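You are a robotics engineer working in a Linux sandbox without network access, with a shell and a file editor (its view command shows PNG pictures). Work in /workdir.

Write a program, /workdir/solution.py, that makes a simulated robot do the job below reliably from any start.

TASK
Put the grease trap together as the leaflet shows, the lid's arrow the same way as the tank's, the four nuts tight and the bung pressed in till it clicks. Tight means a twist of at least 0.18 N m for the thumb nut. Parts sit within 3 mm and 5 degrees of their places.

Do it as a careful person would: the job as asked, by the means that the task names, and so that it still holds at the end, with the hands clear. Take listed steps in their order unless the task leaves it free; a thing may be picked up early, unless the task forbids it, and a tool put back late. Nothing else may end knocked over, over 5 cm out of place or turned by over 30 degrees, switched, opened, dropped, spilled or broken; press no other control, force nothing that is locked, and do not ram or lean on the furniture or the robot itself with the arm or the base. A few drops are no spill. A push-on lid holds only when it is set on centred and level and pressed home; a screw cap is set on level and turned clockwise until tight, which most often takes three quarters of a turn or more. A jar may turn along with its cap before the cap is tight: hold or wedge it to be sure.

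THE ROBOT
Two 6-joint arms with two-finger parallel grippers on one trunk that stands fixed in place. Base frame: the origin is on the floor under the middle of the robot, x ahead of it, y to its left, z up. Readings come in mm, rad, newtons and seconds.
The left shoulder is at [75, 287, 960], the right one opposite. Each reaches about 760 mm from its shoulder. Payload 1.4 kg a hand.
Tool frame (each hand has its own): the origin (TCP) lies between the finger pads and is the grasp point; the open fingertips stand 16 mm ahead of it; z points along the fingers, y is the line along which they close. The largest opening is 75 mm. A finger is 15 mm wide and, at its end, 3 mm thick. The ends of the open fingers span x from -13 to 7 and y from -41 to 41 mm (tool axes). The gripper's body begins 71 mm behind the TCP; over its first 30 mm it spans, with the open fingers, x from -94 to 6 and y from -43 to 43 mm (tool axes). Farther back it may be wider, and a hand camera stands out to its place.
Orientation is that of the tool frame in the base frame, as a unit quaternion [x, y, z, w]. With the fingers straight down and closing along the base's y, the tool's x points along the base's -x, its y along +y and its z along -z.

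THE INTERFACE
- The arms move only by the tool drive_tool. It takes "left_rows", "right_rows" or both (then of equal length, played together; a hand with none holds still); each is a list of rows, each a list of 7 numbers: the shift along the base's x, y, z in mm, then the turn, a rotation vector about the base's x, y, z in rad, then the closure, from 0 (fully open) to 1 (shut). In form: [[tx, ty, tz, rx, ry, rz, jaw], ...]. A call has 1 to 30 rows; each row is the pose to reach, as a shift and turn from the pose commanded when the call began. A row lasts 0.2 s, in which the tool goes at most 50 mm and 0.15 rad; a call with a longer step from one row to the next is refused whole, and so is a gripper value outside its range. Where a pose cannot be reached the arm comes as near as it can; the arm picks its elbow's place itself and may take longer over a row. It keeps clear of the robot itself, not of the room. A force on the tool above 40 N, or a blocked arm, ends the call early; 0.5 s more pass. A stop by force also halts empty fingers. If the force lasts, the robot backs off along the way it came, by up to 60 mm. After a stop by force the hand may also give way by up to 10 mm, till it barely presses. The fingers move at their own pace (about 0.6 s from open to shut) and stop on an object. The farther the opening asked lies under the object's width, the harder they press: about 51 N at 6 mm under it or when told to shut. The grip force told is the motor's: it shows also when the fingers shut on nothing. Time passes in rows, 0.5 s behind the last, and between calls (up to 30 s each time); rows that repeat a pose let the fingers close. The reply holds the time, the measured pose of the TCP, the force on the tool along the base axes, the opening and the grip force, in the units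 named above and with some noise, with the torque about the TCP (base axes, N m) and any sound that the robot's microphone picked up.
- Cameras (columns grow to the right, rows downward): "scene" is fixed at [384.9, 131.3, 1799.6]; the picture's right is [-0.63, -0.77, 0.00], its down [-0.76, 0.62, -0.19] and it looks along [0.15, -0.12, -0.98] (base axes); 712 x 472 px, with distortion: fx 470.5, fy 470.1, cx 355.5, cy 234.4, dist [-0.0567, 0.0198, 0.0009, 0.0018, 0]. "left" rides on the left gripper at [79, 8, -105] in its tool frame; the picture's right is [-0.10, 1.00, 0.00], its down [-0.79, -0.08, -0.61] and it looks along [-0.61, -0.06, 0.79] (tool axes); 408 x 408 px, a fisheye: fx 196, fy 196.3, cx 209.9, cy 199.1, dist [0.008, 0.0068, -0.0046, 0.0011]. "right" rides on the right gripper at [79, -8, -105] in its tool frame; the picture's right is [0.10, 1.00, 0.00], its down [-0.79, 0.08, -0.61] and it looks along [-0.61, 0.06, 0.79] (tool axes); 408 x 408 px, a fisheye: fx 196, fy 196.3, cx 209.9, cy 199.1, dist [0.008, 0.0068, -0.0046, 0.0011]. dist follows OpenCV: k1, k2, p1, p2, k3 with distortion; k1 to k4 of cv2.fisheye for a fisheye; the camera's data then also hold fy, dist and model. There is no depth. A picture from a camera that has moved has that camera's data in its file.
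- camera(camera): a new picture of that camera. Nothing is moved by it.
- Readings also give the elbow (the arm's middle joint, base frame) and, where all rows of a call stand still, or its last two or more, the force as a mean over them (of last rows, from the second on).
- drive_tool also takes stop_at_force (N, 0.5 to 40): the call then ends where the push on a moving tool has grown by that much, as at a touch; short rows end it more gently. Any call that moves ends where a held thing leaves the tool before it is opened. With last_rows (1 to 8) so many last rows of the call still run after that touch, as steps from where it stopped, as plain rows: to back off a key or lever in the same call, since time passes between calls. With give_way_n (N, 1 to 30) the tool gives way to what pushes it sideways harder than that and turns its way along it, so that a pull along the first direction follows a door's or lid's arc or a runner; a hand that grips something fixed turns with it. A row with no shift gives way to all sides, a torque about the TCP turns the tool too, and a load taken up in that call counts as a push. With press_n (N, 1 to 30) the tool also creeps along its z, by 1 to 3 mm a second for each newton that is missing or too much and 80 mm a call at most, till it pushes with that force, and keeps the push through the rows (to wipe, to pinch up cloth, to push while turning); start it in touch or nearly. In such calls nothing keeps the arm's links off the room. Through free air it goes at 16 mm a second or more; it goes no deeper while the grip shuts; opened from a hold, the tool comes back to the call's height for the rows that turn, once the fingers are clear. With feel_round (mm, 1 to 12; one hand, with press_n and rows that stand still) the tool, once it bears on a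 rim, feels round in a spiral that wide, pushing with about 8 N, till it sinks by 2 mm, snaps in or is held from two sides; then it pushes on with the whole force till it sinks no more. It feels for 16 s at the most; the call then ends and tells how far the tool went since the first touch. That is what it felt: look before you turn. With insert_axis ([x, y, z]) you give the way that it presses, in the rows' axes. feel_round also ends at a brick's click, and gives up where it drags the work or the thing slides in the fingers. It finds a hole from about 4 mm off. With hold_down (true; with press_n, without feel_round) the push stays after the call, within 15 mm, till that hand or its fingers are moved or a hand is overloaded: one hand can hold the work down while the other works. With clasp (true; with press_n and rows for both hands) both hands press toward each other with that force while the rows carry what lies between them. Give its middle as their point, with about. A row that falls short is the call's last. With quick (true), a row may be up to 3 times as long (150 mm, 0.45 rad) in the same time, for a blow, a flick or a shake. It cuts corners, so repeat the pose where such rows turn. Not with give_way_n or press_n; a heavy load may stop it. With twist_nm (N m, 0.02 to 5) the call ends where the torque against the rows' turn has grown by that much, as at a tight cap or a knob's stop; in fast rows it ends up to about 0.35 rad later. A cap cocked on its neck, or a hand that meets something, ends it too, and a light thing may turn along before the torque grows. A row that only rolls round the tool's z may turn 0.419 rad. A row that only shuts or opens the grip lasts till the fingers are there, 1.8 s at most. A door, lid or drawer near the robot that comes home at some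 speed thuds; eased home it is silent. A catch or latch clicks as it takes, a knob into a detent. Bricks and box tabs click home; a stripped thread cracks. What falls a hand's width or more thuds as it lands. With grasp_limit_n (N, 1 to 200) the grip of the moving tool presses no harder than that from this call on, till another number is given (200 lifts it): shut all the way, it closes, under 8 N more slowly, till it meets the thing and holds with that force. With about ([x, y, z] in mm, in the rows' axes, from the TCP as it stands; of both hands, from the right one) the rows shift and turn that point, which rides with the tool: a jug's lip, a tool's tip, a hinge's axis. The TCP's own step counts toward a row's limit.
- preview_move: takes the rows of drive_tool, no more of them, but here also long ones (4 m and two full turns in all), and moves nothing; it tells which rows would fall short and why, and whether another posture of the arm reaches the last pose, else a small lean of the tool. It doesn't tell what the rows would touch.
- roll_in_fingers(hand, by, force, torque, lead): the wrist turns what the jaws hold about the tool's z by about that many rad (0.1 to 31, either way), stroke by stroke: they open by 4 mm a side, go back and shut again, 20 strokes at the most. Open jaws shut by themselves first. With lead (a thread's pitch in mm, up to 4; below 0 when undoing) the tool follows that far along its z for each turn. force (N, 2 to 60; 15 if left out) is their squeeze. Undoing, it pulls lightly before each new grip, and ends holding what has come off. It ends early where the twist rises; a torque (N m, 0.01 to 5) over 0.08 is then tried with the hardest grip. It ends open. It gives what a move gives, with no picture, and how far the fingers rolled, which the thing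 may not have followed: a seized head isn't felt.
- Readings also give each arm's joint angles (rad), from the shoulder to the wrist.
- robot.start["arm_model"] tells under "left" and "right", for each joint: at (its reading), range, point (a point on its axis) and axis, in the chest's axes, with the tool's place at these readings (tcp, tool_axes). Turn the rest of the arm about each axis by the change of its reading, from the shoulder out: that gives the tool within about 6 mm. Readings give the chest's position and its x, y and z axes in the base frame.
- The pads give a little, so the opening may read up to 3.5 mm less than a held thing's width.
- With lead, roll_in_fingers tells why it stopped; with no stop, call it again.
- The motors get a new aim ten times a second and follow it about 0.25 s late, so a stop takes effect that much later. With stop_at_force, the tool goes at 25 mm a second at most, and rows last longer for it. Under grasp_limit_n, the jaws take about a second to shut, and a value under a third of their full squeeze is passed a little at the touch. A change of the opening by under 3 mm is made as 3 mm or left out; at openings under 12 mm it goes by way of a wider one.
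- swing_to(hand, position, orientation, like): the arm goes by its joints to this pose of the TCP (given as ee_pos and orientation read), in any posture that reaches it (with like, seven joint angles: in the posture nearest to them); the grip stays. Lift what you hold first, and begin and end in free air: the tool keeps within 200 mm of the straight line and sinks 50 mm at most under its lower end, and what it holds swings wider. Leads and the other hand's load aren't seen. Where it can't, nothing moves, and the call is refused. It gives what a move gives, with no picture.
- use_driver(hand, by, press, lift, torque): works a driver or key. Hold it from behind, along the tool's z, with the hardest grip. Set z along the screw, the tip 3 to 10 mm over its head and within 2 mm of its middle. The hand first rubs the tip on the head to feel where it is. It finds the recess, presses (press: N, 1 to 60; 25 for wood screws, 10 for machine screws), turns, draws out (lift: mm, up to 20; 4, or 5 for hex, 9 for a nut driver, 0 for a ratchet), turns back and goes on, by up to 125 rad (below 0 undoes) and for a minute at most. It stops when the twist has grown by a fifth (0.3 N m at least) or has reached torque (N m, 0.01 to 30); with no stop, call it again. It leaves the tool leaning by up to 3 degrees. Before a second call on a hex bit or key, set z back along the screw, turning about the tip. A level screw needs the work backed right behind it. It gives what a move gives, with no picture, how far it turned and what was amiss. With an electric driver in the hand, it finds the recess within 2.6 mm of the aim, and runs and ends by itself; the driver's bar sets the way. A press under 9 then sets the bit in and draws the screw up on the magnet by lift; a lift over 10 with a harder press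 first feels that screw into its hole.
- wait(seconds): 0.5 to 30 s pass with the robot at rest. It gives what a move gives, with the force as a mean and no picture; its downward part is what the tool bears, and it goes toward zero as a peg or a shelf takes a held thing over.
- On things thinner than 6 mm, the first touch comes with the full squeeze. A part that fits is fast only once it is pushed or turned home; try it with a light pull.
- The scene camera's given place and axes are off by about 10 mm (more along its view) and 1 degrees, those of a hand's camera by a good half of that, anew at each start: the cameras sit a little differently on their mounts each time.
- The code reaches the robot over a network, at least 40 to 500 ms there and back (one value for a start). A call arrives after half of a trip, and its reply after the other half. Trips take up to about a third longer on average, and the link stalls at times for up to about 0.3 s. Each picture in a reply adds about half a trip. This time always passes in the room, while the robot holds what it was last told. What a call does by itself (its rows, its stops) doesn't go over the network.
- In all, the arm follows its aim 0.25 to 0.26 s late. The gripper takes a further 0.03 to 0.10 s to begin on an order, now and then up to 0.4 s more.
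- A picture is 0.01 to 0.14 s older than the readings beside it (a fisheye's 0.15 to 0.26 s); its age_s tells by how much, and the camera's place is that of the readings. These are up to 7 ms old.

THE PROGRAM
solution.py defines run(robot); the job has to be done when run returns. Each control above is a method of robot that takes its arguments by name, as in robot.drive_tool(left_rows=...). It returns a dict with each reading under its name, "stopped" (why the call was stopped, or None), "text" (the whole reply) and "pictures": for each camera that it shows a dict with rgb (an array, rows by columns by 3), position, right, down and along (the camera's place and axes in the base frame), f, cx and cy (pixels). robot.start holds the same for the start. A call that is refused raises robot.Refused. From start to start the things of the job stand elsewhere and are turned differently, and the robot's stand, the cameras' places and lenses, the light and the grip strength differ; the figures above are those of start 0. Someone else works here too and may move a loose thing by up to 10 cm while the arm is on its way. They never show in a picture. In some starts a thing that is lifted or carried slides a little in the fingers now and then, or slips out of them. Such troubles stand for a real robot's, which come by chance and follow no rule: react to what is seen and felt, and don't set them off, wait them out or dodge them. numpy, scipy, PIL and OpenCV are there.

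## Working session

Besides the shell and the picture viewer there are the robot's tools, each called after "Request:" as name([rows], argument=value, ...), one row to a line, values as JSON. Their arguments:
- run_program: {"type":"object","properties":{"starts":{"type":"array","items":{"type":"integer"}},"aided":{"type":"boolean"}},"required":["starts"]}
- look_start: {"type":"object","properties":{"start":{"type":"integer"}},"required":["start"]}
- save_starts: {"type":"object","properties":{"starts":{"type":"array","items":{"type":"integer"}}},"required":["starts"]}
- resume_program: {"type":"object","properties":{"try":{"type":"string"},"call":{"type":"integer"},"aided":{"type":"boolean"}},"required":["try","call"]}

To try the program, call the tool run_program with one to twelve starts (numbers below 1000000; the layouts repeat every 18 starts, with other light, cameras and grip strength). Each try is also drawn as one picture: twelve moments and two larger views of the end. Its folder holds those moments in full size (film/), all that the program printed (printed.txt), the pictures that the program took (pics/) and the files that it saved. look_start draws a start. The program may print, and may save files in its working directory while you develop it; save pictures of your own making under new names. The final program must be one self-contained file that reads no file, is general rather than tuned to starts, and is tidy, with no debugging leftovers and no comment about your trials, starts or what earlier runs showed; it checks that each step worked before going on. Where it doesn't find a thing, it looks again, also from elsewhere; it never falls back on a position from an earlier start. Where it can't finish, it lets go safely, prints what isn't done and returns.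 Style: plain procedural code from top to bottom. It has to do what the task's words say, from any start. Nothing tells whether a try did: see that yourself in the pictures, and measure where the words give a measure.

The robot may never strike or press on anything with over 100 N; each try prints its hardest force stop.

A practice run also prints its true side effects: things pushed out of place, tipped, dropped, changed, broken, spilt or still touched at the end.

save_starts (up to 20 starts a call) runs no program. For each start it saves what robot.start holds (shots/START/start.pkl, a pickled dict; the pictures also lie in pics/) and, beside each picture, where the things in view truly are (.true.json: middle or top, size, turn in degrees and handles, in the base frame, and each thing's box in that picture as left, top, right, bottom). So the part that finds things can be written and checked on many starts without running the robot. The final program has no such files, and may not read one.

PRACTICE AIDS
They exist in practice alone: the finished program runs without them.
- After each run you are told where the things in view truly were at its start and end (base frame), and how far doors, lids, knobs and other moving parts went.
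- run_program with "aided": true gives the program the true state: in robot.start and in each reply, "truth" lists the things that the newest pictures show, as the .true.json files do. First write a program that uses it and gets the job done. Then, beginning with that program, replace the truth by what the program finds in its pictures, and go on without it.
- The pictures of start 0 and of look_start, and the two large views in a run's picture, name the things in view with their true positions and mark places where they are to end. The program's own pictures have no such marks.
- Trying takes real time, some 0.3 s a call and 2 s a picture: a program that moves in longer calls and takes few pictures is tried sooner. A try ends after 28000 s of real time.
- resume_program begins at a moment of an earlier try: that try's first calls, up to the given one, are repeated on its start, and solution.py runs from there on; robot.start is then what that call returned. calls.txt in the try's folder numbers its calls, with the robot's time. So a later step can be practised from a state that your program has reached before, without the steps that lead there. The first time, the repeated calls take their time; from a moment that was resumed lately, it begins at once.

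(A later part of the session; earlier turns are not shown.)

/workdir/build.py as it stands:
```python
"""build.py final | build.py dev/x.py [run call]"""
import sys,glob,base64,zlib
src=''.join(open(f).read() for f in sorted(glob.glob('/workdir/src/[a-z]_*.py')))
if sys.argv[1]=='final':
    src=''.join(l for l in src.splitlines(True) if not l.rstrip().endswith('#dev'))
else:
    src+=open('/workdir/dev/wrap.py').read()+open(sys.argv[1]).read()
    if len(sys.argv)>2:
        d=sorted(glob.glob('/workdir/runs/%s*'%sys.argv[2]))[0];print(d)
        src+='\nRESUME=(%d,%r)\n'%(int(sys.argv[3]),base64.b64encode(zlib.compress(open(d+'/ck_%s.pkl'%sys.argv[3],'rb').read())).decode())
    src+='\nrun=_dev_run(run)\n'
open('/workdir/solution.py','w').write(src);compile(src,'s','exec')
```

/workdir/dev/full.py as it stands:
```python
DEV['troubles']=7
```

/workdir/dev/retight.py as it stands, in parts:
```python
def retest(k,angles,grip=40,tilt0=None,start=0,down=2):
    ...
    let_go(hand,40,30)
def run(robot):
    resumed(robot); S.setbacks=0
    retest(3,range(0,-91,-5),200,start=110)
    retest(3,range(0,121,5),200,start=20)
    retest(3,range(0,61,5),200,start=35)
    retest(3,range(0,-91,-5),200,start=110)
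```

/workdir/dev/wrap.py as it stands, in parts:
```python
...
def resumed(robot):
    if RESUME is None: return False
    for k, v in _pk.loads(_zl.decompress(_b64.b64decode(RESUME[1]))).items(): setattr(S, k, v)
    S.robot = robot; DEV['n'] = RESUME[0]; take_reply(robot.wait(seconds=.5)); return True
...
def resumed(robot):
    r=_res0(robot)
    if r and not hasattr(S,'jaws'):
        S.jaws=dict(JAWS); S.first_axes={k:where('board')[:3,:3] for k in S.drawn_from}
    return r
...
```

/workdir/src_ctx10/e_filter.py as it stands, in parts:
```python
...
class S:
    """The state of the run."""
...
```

```bash
cd /workdir && grep "RETEST\|reach\|stroke\|!!" runs/046*/dev.txt | cut -c1-700
```

```text
[707] stroke 10.00 70.00 -70.00
[707] reach [116, 111]
[753] RETEST nut 1 200 0(0):0.01,0.06/-36 -5(-1):-0.64,-0.49/-36 -10(-5):-0.73,-0.59/-32 -15(-11):-0.67,-0.53/-27 -20(-16):-0.60,-0.44/-21 -25(-22):-0.53,-0.39/-16 -30(-27):-0.45,-0.30/-10 -35(-33):-0.40,-0.28/-5 -40(-38):-0.30,-0.15/1 -45(-43):-0.27,-0.15/6 -50(-48):-0.25,-0.12/11 -55(-54):-0.23,-0.12/17 -60(-59):-0.21,-0.07/22 -65(-64):-0.21,-0.08/27 -70(-69):-0.24,-0.10/32 -75(-74):-0.19,-0.04/37 -80(-79):-0.18,-0.04/42 -85(-84):-0.22,-0.11/47 -90(-89):-0.18,-0.01/52
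[755] stroke 10.00 70.00 -70.00
[755] reach [110, 103]
[813] RETEST nut 1 200 0(0):-0.14,-0.03/53 5(4):-0.01,0.05/48 10(9):0.01,0.06/43 15(14):0.02,0.08/38 20(19):-0.01,0.07/33 25(24):-0.02,0.05/28 30(29):-0.01,0.07/23 35(34):0.02,0.09/18 40(39):0.06,0.14/13 45(44):0.05,0.12/9 50(48):0.10,0.14/4 55(53):0.17,0.22/0 60(58):0.21,0.25/-5 65(62):0.28,0.29/-9 70(67):0.37,0.42/-14 75(71):0.38,0.42/-18 80(76):0.48,0.53/-22 85(80):0.57,0.63/-26 90(85):0.61,0.62/-30 95(90):0.65,0.68/-33 100(94):0.72,0.73/-36 105(100):0.60,0.68/-37 110(106):0.49,0.52/-38 115(111):0.39,0.42/-38 120(118):0.24,0.30/-38
[815] stroke 10.00 70.00 -70.00
[815] reach [116, 119]
[849] RETEST nut 1 200 0(0):-0.17,-0.05/-38 5(2):0.40,0.46/-38 10(7):0.35,0.39/-39 15(13):0.27,0.31/-39 20(16):0.47,0.55/-39 25(20):0.67,0.71/-39 30(24):0.70,0.73/-40 35(30):0.61,0.63/-40 40(36):0.45,0.51/-41 45(42):0.31,0.36/-41 50(47):0.34,0.39/-41 55(50):0.55,0.61/-41 60(54):0.73,0.78/-42
[851] stroke 10.00 70.00 -70.00
[851] reach [115, 110]
[896] RETEST nut 1 200 0(0):0.01,0.08/-43 -5(-1):-0.69,-0.55/-42 -10(-6):-0.71,-0.56/-42 -15(-11):-0.64,-0.51/-41 -20(-17):-0.52,-0.36/-41 -25(-22):-0.48,-0.33/-41 -30(-26):-0.65,-0.51/-40 -35(-30):-0.82,-0.67/-39 -40(-35):-0.77,-0.61/-34 -45(-40):-0.69,-0.52/-29 -50(-46):-0.63,-0.49/-23 -55(-51):-0.57,-0.43/-18 -60(-57):-0.45,-0.34/-12 -65(-62):-0.40,-0.22/-7 -70(-68):-0.36,-0.24/-2 -75(-73):-0.31,-0.21/4 -80(-79):-0.24,-0.12/9 -85(-84):-0.20,-0.06/15 -90(-89):-0.20,-0.08/20
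```

```bash
cd /workdir && grep -v "  see " runs/045*/dev.txt | sed 's/  */ /g' | cut -c1-190 | head -75; cat runs/045*/printed.txt | head
```

```text
[707] == retight 0 nut 4
[707] stroke 10.00 70.00 -70.00
[712] truth nut 4 [-108.8 73. 119. ] yaw 28.00 tilt 0 | belief [-108.6 74.2 119.4] yaw 0.0 tilt 0.8
[714] 0 -14.00 -41.00 -41.00 F [ 0.3 -0.8 0.5] T [ 17. -29. 0.] open 26.60 grip 36.70 lag [-6.2 12.8 2.1 0.7 0.6 4.3]
[716] 3 -14.00 -41.00 -41.00 F [3.3 0.2 1. ] T [ 17. -23. 17.] open 26.60 grip 35.70 lag [ -2.5 -9.5 19.7 -10.1 -0.9 -26.5]
[718] 6 -14.00 -41.00 -41.00 F [3.4 0.4 0.9] T [ 4. 28. 22.] open 26.60 grip 35.20 lag [ -1. -8.5 15.6 -8.8 -4.6 -31. ]
[720] 9 -14.00 -41.00 -41.00 F [ 1.2 -0.4 0.2] T [-5. 15. 36.] open 26.30 grip 34.30 lag [ -1.2 -8.2 8.2 -10.8 -7.7 -52.1]
[722] 12 -14.00 -41.00 -42.00 F [ 0.5 -1.4 -0.5] T [ 2. 23. 48.] open 26.30 grip 34.90 lag [ -1.6 -6.8 -0.8 -8.9 -5.9 -61.1]
[724] 16 -15.00 -41.00 -42.00 F [ 0.9 -1.3 -1.7] T [ 8. 23. 55.] open 26.60 grip 35.10 lag [ 7. -5.8 -10.7 -7. -7.8 -63.6]
[726] 20 -15.00 -41.00 -42.00 F [-1.7 -1.7 -3.2] T [ 9. 21. 50.] open 26.60 grip 36.70 lag [ 6.4 -5.7 -10.2 -5.2 -10.5 -59.6]
[726] RETEST nut 4 0:-0.10/-14 3:0.13/-14 6:0.18/-14 9:0.35/-14 12:0.46/-14 16:0.51/-15 20:0.46/-15
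[728] == retight 1 nut 3
[728] stroke 40.00 55.00 -60.00
[735] truth nut 3 [106.6 74.4 119. ] yaw -23.00 tilt 0 | belief [107.8 74.3 120.2] yaw 0.2 tilt 0.2
[737] 0 -65.00 -41.00 -42.00 F [-8. 1.8 -0.1] T [ 0. -27. -6.] open 26.60 grip 37.90 lag [-0.6 -3.9 -3.8 20.9 -9.5 1.2]
[739] 3 -67.00 -41.00 -42.00 F [ 5.8 -1.4 3.9] T [ 1. 2. 16.] open 26.60 grip 37.20 lag [ -7.1 -1. 14.3 10.8 -23.3 -20.9]
[741] 6 -70.00 -41.00 -42.00 F [ 2.1 -1.1 2.2] T [ 5. -25. 17.] open 26.60 grip 37.70 lag [ -8.6 -2.3 14.1 11.2 -30. -29.4]
[743] 9 -72.00 -41.00 -42.00 F [ 6. -1.3 2.1] T [ -1. -20. 14.] open 26.60 grip 37.40 lag [ -8.7 0.4 9.4 17.5 -30.4 -32.7]
[745] 12 -75.00 -41.00 -42.00 F [-1.4 -0.4 1.6] T [-5. 2. 15.] open 26.60 grip 36.90 lag [ -8.5 2.3 5.1 23.8 -26.8 -27.2]
[747] 16 -77.00 -41.00 -42.00 F [ 3.1 -1.3 2.9] T [-11. -21. 27.] open 26.60 grip 38.20 lag [ -9.9 -8.3 27.9 1.5 -32.2 -43.1]
[749] 20 -80.00 -41.00 -42.00 F [ 4.8 -1.6 2.8] T [-12. -17. 23.] open 26.60 grip 38.10 lag [ -9.2 -2.9 17.7 14. -27.4 -36.4]
[751] 24 -82.00 -41.00 -42.00 F [-1.1 -0.5 1.6] T [-16. -10. 25.] open 27.00 grip 38.50 lag [ -9.1 -2.2 15.1 16.5 -25. -36.7]
[753] 28 -82.00 -41.00 -42.00 F [ 5.4 -1.4 2.9] T [ 3. 5. 29.] open 26.60 grip 38.20 lag [ -7.5 -6. 24.6 11.2 -22.4 -35.6]
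[755] 32 -82.00 -41.00 -42.00 F [ 4.8 -0.5 2.3] T [-4. 1. 27.] open 26.60 grip 37.30 lag [ -8.8 -3.7 17.5 22.5 -24.9 -30.1]
[757] 36 -83.00 -41.00 -42.00 F [2.1 0.1 1.7] T [-2. -5. 26.] open 26.60 grip 36.60 lag [ -9.6 -4.3 18.1 21.8 -26.3 -33.8]
[759] 40 -84.00 -41.00 -42.00 F [ 4.7 -1.2 3.3] T [ -5. -17. 22.] open 26.60 grip 36.30 lag [ -8.9 -3.3 18.4 19.5 -20. -29.9]
[761] 45 -88.00 -41.00 -42.00 F [ 3.6 -1.2 3.4] T [-3. 3. 40.] open 26.60 grip 36.50 lag [-11. -4.5 21.6 15.8 -28.4 -42.2]
[763] 50 -88.00 -41.00 -42.00 F [-3.7 -1.7 2.3] T [ -6. -30. 50.] open 26.30 grip 36.20 lag [-12. -1.1 14.1 21.7 -33. -55.5]
[765] 55 -93.00 -41.00 -42.00 F [-2.4 -1.4 0.2] T [-8. -9. 37.] open 26.30 grip 35.40 lag [-10.9 -0.9 2.6 30.3 -26.6 -46. ]
[767] 60 -97.00 -41.00 -42.00 F [-0.8 -2.3 -0.2] T [-10. 17. 45.] open 26.60 grip 36.80 lag [ -9.6 12.6 -10.2 38.6 -22.9 -47.9]
[767] RETEST nut 3 0:-0.12/-65 3:0.12/-67 6:0.18/-70 9:0.18/-72 12:0.16/-75 16:0.31/-77 20:0.25/-80 24:0.26/-82 28:0.27/-82 32:0.23/-82 36:0.25/-83 40:0.20/-84 45:0.37/-88 50:0.49/-88 55:0.3
[774] truth nut 3 [106.6 74.4 119. ] yaw -55.00 tilt 0 | belief [107.8 74.3 120.2] yaw 0.2 tilt 0.2
[776] 0 -97.00 -41.00 -42.00 F [-9.7 0.9 -0.2] T [ 2. -13. 1.] open 26.60 grip 38.30 lag [ 0.2 10.7 0.2 9.2 4.8 -5.2]
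[778] 3 -98.00 -41.00 -42.00 F [ 5.1 -0.6 2.3] T [-4. -5. 24.] open 26.60 grip 38.80 lag [ -7. -2.2 16.1 3.7 -26.9 -32.4]
[780] 6 -100.00 -41.00 -42.00 F [ 4.3 -1.4 2.9] T [-10. -24. 24.] open 26.60 grip 39.10 lag [ -9.9 -2.8 17.2 3. -28.8 -39.5]
[782] 9 -103.00 -41.00 -42.00 F [ 0.2 -1.8 3. ] T [ -2. -23. 28.] open 26.60 grip 38.80 lag [ -8.2 -0.7 13.7 6.9 -24.3 -40.6]
[784] 12 -105.00 -41.00 -42.00 F [-0.5 -2.2 1.6] T [ -3. -26. 27.] open 26.60 grip 39.60 lag [ -7.9 -3.8 21.8 -0.4 -22.3 -44.3]
[786] 16 -107.00 -41.00 -42.00 F [ 4.2 -2.1 3. ] T [ -9. -24. 26.] open 27.00 grip 39.70 lag [ -8.1 -0.7 16.9 4.4 -19.2 -44.9]
[788] 20 -110.00 -41.00 -42.00 F [ 3.5 -0.6 2.7] T [ -8. -28. 25.] open 27.00 grip 40.70 lag [ -9.1 -0.3 16.6 4.9 -19.9 -43.2]
[790] 24 -112.00 -41.00 -42.00 F [ 3.4 -2.2 4. ] T [-12. -23. 27.] open 27.00 grip 40.20 lag [ -8.6 -0.8 18.2 4. -17.9 -42.6]
[792] 28 -116.00 -41.00 -42.00 F [ 1.4 -1.5 3.1] T [-12. -25. 28.] open 27.00 grip 40.50 lag [-10.2 0.3 15.1 7.9 -24.6 -44.2]
[794] 32 -116.00 -41.00 -42.00 F [ 3.2 -1. 2.8] T [-8. 8. 32.] open 27.00 grip 39.60 lag [ -8.6 1.3 11.1 19.5 -20.9 -33.8]
[796] 36 -116.00 -41.00 -42.00 F [ 3.9 -1.7 2.9] T [ 1. 1. 35.] open 26.60 grip 38.60 lag [ -6.9 -0.2 13.8 21.2 -14.4 -27. ]
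[798] 40 -116.00 -41.00 -42.00 F [ 4.6 -0.5 2.9] T [-4. 3. 31.] open 26.60 grip 37.50 lag [ -7.4 -4.4 20.7 18.6 -17. -29.6]
[800] 45 -116.00 -41.00 -42.00 F [-0.1 -1.4 1.5] T [ -3. -18. 44.] open 26.30 grip 37.80 lag [-10.3 -2.3 17.7 19. -28.1 -46.6]
[802] 50 -119.00 -41.00 -42.00 F [-0.9 -1.7 2. ] T [-14. 9. 37.] open 26.30 grip 37.60 lag [ -9.8 -1.6 16.7 19.5 -26.1 -51. ]
[804] 55 -124.00 -41.00 -42.00 F [ 1.5 -1.6 1.7] T [-13. 8. 46.] open 26.30 grip 37.90 lag [ -9.7 -0.7 13.2 24. -25.1 -52.5]
[806] 60 -128.00 -41.00 -42.00 F [ 2.3 -0.7 -0.5] T [12. 13. 51.] open 26.30 grip 37.70 lag [ -9.9 11.7 -4.7 32.5 -25.4 -50. ]
[806] RETEST nut 3 0:-0.06/-97 3:0.23/-98 6:0.27/-100 9:0.29/-103 12:0.30/-105 16:0.30/-107 20:0.29/-110 24:0.29/-112 28:0.31/-116 32:0.27/-116 36:0.24/-116 40:0.24/-116 45:0.41/-116 50:0.40
[808] == retight 0 nut 4
[808] stroke 10.00 70.00 -70.00
[813] truth nut 4 [-108.8 73. 119. ] yaw 27.00 tilt 0 | belief [-108.6 74.1 119.5] yaw 0.0 tilt 0.8
[815] 0 -15.00 -41.00 -42.00 F [-7.7 -3.3 -0.9] T [ 11. -43. -1.] open 26.60 grip 39.50 lag [-2.5 15.4 -4.1 6.3 -3.2 2.4]
[817] 4 -17.00 -41.00 -42.00 F [-0.4 -1.4 -1.5] T [ 8. 15. 19.] open 26.60 grip 38.30 lag [ -1.7 -8.4 4.8 -9.1 -2.5 -31.3]
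[819] 8 -17.00 -41.00 -42.00 F [ 0.4 0. -0.5] T [-13. 31. 17.] open 26.60 grip 37.60 lag [ 7.1 -7.3 2.6 -4.3 -4.8 -23.2]
[821] 12 -19.00 -41.00 -42.00 F [-0.9 0.1 -1.5] T [-3. 15. 24.] open 26.30 grip 37.50 lag [ 7.6 -6.4 -8.6 -3.6 -6.3 -35.2]
[823] 16 -23.00 -41.00 -42.00 F [-3.1 -1.6 -1.9] T [-8. 33. 22.] open 26.30 grip 36.50 lag [ 6.9 -5.9 -10.3 -1.3 -8. -34.9]
[825] 20 -26.00 -41.00 -42.00 F [-1.7 -0.2 -1.7] T [-13. 2. 22.] open 26.30 grip 36.50 lag [ 6.9 -5.7 -10.6 -0.1 -10.1 -38.2]
[827] 24 -27.00 -41.00 -42.00 F [-1.9 -1.3 -2.6] T [-12. -29. 39.] open 26.30 grip 36.60 lag [ 7.5 -4.7 -12. 2.9 -8.6 -53.6]
[829] 28 -27.00 -41.00 -42.00 F [-0.3 -0.1 -1.6] T [10. 19. 58.] open 26.30 grip 37.00 lag [ 8.5 0.2 -13.2 3.7 -10.6 -70.4]
[831] 32 -28.00 -41.00 -42.00 F [-6. -3.7 -1.9] T [-4. -5. 59.] open 26.60 grip 38.00 lag [ 8.6 5.9 -11.8 8.5 -12.2 -64.7]
[833] 36 -28.00 -41.00 -42.00 F [-2.7 -1.4 -1.8] T [ 8. 17. 49.] open 27.00 grip 40.00 lag [ 10. 1.3 -7. 13.5 -8.5 -61.3]
[835] 40 -28.00 -41.00 -42.00 F [-1.1 0. -0.7] T [ 2. 14. 46.] open 27.00 grip 39.20 lag [ 8.3 -7.6 -6. 11.3 -8.4 -52.5]
[835] RETEST nut 4 0:-0.10/-15 4:0.16/-17 8:0.12/-17 12:0.21/-19 16:0.20/-23 20:0.22/-26 24:0.38/-27 28:0.56/-27 32:0.54/-28 36:0.47/-28 40:0.41/-28
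[837] end real=135
```

```bash
cd /workdir && python3 - <<'EOF'
s=open('dev/retight.py').read()
s=s[:s.index('def run')]+'''def run(robot):
    resumed(robot); S.setbacks=0
    retest(1,range(0,-91,-5),200,start=100)
    retest(1,range(0,111,5),200,start=0)
    retest(1,range(0,61,5),200,start=0)
    retest(0,range(0,31,5),200,start=30)
    retest(1,range(0,61,5),200,start=0)
    retest(1,range(0,-91,-5),200,start=100)
'''
open('dev/retight.py','w').write(s)
EOF
python3 build.py dev/retight.py 042_start110 706
```

```text
/workdir/runs/042_start110
```

Request:
resume_program(try="042_start110", call=706, aided=true)

```text
start 110: the program ran to its end; ended at 1501 s after 243 calls; force stops 0; side effects: none; picture: runs/047_start110/film.png
truly, at the start (base frame, mm): grease trap tank middle [470.0, 382.0, 818.0], turned -41.0 degrees; perforated screen middle [703.0, 208.0, 797.0], turned -41.0 degrees; arched baffle middle [628.0, 275.0, 798.0], turned -41.0 degrees; low weir middle [666.0, 241.0, 788.0], turned -41.0 degrees; crumb strainer middle [554.0, 152.0, 798.0], turned 49.0 degrees; outlet pipe middle [637.0, 79.0, 792.0], turned -41.0 degrees; trap lid middle [246.0, 524.0, 768.0], turned 49.0 degrees; thumb nut middle [279.0, 354.0, 761.0], turned -41.0 degrees; thumb nut middle [324.0, 315.0, 761.0], turned -41.0 degrees; thumb nut middle [369.0, 275.0, 761.0], turned -41.0 degrees; thumb nut middle [414.0, 235.0, 761.0], turned -41.0 degrees; inspection bung middle [459.0, 196.0, 765.0], turned -41.0 degrees; white parts board middle [442.0, 351.0, 754.0], turned -41.0 degrees; grease trap leaflet middle [545.0, 650.0, 873.0], turned -48.0 degrees
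truly, at the end (base frame, mm): grease trap tank middle [469.0, 382.0, 818.0], turned -42.0 degrees; trap lid middle [469.0, 383.0, 881.0], turned -41.0 degrees; thumb nut middle [340.0, 398.0, 880.0], turned -36.0 degrees; thumb nut middle [501.0, 255.0, 880.0], turned -62.0 degrees; thumb nut middle [599.0, 366.0, 880.0], turned -123.0 degrees; thumb nut middle [438.0, 509.0, 880.0], turned -23.0 degrees; inspection bung middle [529.0, 330.0, 877.0], turned -12.0 degrees; white parts board middle [442.0, 351.0, 754.0], turned -41.0 degrees; grease trap leaflet middle [545.0, 650.0, 873.0], turned -48.0 degrees
```

```bash
cd /workdir && grep "RETEST\|!!" runs/047*/dev.txt | cut -c1-700
```

```text
[750] RETEST nut 3 200 0(0):-0.17,-0.07/-65 -5(-2):-0.46,-0.27/-65 -10(-7):-0.43,-0.23/-65 -15(-12):-0.36,-0.18/-64 -20(-17):-0.55,-0.36/-64 -25(-21):-0.61,-0.45/-61 -30(-26):-0.64,-0.50/-56 -35(-31):-0.62,-0.45/-51 -40(-37):-0.48,-0.32/-46 -45(-42):-0.46,-0.29/-40 -50(-48):-0.34,-0.19/-35 -55(-53):-0.32,-0.15/-30 -60(-58):-0.28,-0.12/-25 -65(-64):-0.26,-0.11/-19 -70(-69):-0.22,-0.06/-14 -75(-74):-0.17,-0.06/-9 -80(-79):-0.24,-0.13/-4 -85(-84):-0.18,-0.02/1 -90(-89):-0.17,-0.02/6
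[806] RETEST nut 3 200 0(0):0.05,0.12/6 5(4):0.04,0.10/1 10(9):0.08,0.06/-4 15(14):0.05,0.06/-9 20(19):0.08,0.10/-14 25(24):0.07,0.08/-19 30(29):0.07,0.14/-24 35(34):0.10,0.14/-29 40(39):0.16,0.19/-33 45(43):0.21,0.23/-38 50(48):0.26,0.28/-41 55(53):0.29,0.37/-42 60(58):0.33,0.38/-45 65(62):0.37,0.38/-49 70(67):0.45,0.50/-54 75(72):0.48,0.52/-58 80(76):0.52,0.57/-62 85(81):0.57,0.64/-65 90(86):0.63,0.77/-68 95(90):0.64,0.62/-72 100(95):0.68,0.73/-76 105(101):0.51,0.53/-77 110(107):0.28,0.26/-77
[842] RETEST nut 3 200 0(0):-0.01,0.03/-77 5(2):0.30,0.26/-77 10(6):0.46,0.49/-77 15(11):0.59,0.67/-77 20(17):0.49,0.62/-78 25(22):0.46,0.54/-78 30(28):0.27,0.33/-78 35(32):0.47,0.56/-78 40(36):0.59,0.68/-79 45(40):0.74,0.72/-79 50(46):0.58,0.65/-79 55(51):0.43,0.44/-80 60(57):0.32,0.34/-80
[866] RETEST nut 4 200 0(0):0.07,0.10/-13 5(2):0.24,0.28/-14 10(6):0.45,0.53/-14 15(10):0.60,0.63/-16 20(15):0.69,0.70/-19 25(19):0.74,0.76/-23 30(25):0.65,0.67/-23
[902] RETEST nut 3 200 0(0):-0.04,0.01/-80 5(4):0.22,0.25/-81 10(8):0.24,0.17/-84 15(13):0.30,0.24/-88 20(18):0.33,0.29/-93 25(22):0.36,0.34/-97 30(27):0.38,0.29/-100 35(31):0.60,0.68/-104 40(37):0.43,0.41/-109 45(42):0.42,0.44/-114 50(47):0.43,0.46/-119 55(51):0.47,0.49/-122 60(57):0.46,0.50/-127
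[947] RETEST nut 3 200 0(0):-0.17,-0.08/-128 -5(-3):-0.53,-0.45/-127 -10(-7):-0.46,-0.31/-127 -15(-12):-0.53,-0.36/-127 -20(-16):-0.77,-0.68/-127 -25(-20):-0.80,-0.65/-127 -30(-26):-0.72,-0.54/-126 -35(-31):-0.65,-0.50/-126 -40(-37):-0.44,-0.28/-126 -45(-42):-0.59,-0.52/-126 -50(-45):-0.81,-0.67/-126 -55(-50):-0.82,-0.67/-125 -60(-55):-0.80,-0.66/-125 -65(-61):-0.77,-0.66/-125 -70(-67):-0.50,-0.39/-124 -75(-72):-0.45,-0.28/-124 -80(-76):-0.76,-0.66/-124 -85(-80):-0.93,-0.83/-124 -90(-86):-0.72,-0.60/-123
```

```bash
cd /workdir && python3 - <<'EOF'
s=open('dev/retight.py').read()
s=s[:s.index('def run')]+'''def run(robot):
    resumed(robot); S.setbacks=0
    retest(0,range(0,21,5),40,start=0)
    retest(1,range(0,-91,-5),200,start=100)
    retest(1,range(0,111,5),200,start=0)
    retest(0,range(0,-91,-5),200,start=110)
    retest(2,range(0,-91,-5),200,start=110)
'''
open('dev/retight.py','w').write(s)
EOF
python3 build.py dev/retight.py 042_start110 706
```

```text
/workdir/runs/042_start110
```

Request:
resume_program(try="042_start110", call=706, aided=true)

```text
start 110: the program ran to its end; ended at 1481 s after 220 calls; force stops 0; side effects: none; picture: runs/048_start110/film.png
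truly, at the start (base frame, mm): grease trap tank middle [470.0, 382.0, 818.0], turned -41.0 degrees; perforated screen middle [703.0, 208.0, 797.0], turned -41.0 degrees; arched baffle middle [628.0, 275.0, 798.0], turned -41.0 degrees; low weir middle [666.0, 241.0, 788.0], turned -41.0 degrees; crumb strainer middle [554.0, 152.0, 798.0], turned 49.0 degrees; outlet pipe middle [637.0, 79.0, 792.0], turned -41.0 degrees; trap lid middle [246.0, 524.0, 768.0], turned 49.0 degrees; thumb nut middle [279.0, 354.0, 761.0], turned -41.0 degrees; thumb nut middle [324.0, 315.0, 761.0], turned -41.0 degrees; thumb nut middle [369.0, 275.0, 761.0], turned -41.0 degrees; thumb nut middle [414.0, 235.0, 761.0], turned -41.0 degrees; inspection bung middle [459.0, 196.0, 765.0], turned -41.0 degrees; white parts board middle [442.0, 351.0, 754.0], turned -41.0 degrees; grease trap leaflet middle [545.0, 650.0, 873.0], turned -48.0 degrees
truly, at the end (base frame, mm): grease trap tank middle [469.0, 382.0, 818.0], turned -41.0 degrees; trap lid middle [469.0, 383.0, 881.0], turned -41.0 degrees; thumb nut middle [340.0, 398.0, 880.0], turned -36.0 degrees; thumb nut middle [501.0, 255.0, 880.0], turned 27.0 degrees; thumb nut middle [599.0, 366.0, 880.0], turned -77.0 degrees; thumb nut middle [438.0, 509.0, 880.0], turned 62.0 degrees; white parts board middle [442.0, 351.0, 754.0], turned -41.0 degrees; grease trap leaflet middle [545.0, 650.0, 873.0], turned -48.0 degrees
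```

```bash
cd /workdir && grep "RETEST\|!!" runs/048*/dev.txt | cut -c1-700
```

```text
[725] RETEST nut 4 40 0(0):-0.05,-0.03/-14 5(3):0.20,0.26/-14 10(7):0.38,0.40/-14 15(11):0.58,0.62/-14 20(16):0.51,0.55/-17
[774] RETEST nut 3 200 0(0):-0.03,0.07/-65 -5(-3):-0.46,-0.31/-65 -10(-7):-0.47,-0.28/-65 -15(-13):-0.43,-0.27/-64 -20(-17):-0.61,-0.46/-63 -25(-22):-0.62,-0.48/-58 -30(-26):-0.65,-0.50/-54 -35(-31):-0.62,-0.47/-49 -40(-37):-0.49,-0.34/-43 -45(-42):-0.45,-0.27/-38 -50(-48):-0.33,-0.13/-33 -55(-53):-0.34,-0.17/-28 -60(-58):-0.27,-0.13/-22 -65(-64):-0.22,-0.09/-17 -70(-69):-0.24,-0.08/-12 -75(-74):-0.18,-0.08/-7 -80(-79):-0.17,-0.05/-2 -85(-84):-0.16,-0.02/3 -90(-89):-0.22,-0.08/8
[830] RETEST nut 3 200 0(0):-0.11,-0.01/8 5(4):0.04,0.04/4 10(9):0.03,0.06/-2 15(14):-0.01,0.04/-7 20(20):0.00,0.07/-12 25(25):0.03,0.11/-17 30(30):0.04,0.13/-21 35(34):0.09,0.17/-26 40(39):0.16,0.21/-30 45(44):0.15,0.20/-35 50(48):0.21,0.23/-38 55(53):0.26,0.30/-40 60(58):0.32,0.41/-45 65(62):0.37,0.43/-49 70(67):0.48,0.53/-54 75(72):0.52,0.65/-58 80(76):0.52,0.57/-62 85(81):0.56,0.59/-66 90(86):0.61,0.64/-68 95(91):0.62,0.63/-72 100(96):0.67,0.71/-76 105(101):0.48,0.54/-77 110(107):0.32,0.36/-77
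[878] RETEST nut 4 200 0(0):0.03,0.15/-17 -5(-3):-0.43,-0.30/-17 -10(-7):-0.50,-0.36/-17 -15(-11):-0.67,-0.51/-16 -20(-16):-0.65,-0.50/-11 -25(-21):-0.60,-0.43/-6 -30(-27):-0.53,-0.38/0 -35(-32):-0.47,-0.31/5 -40(-38):-0.40,-0.25/10 -45(-43):-0.34,-0.19/16 -50(-49):-0.26,-0.16/22 -55(-54):-0.23,-0.09/27 -60(-59):-0.20,-0.06/32 -65(-64):-0.21,-0.08/37 -70(-69):-0.18,-0.06/42 -75(-74):-0.18,-0.07/47 -80(-79):-0.19,-0.11/52 -85(-84):-0.18,-0.07/57 -90(-89):-0.20,-0.05/62
[924] RETEST nut 2 200 0(0):-0.06,0.07/-62 -5(-1):-0.60,-0.44/-61 -10(-6):-0.64,-0.48/-56 -15(-11):-0.60,-0.43/-51 -20(-17):-0.54,-0.38/-46 -25(-22):-0.44,-0.29/-40 -30(-28):-0.36,-0.20/-35 -35(-33):-0.34,-0.21/-29 -40(-38):-0.25,-0.08/-24 -45(-44):-0.23,-0.08/-19 -50(-49):-0.21,-0.11/-13 -55(-54):-0.21,-0.09/-8 -60(-59):-0.17,-0.05/-3 -65(-64):-0.20,-0.07/2 -70(-69):-0.18,-0.06/7 -75(-74):-0.19,-0.06/12 -80(-79):-0.20,-0.09/17 -85(-84):-0.20,-0.06/22 -90(-89):-0.19,-0.08/27
```

```bash
cd /workdir && cp -r src src_ctx11 && python3 build.py dev/full.py
```

```text
(no output)
```

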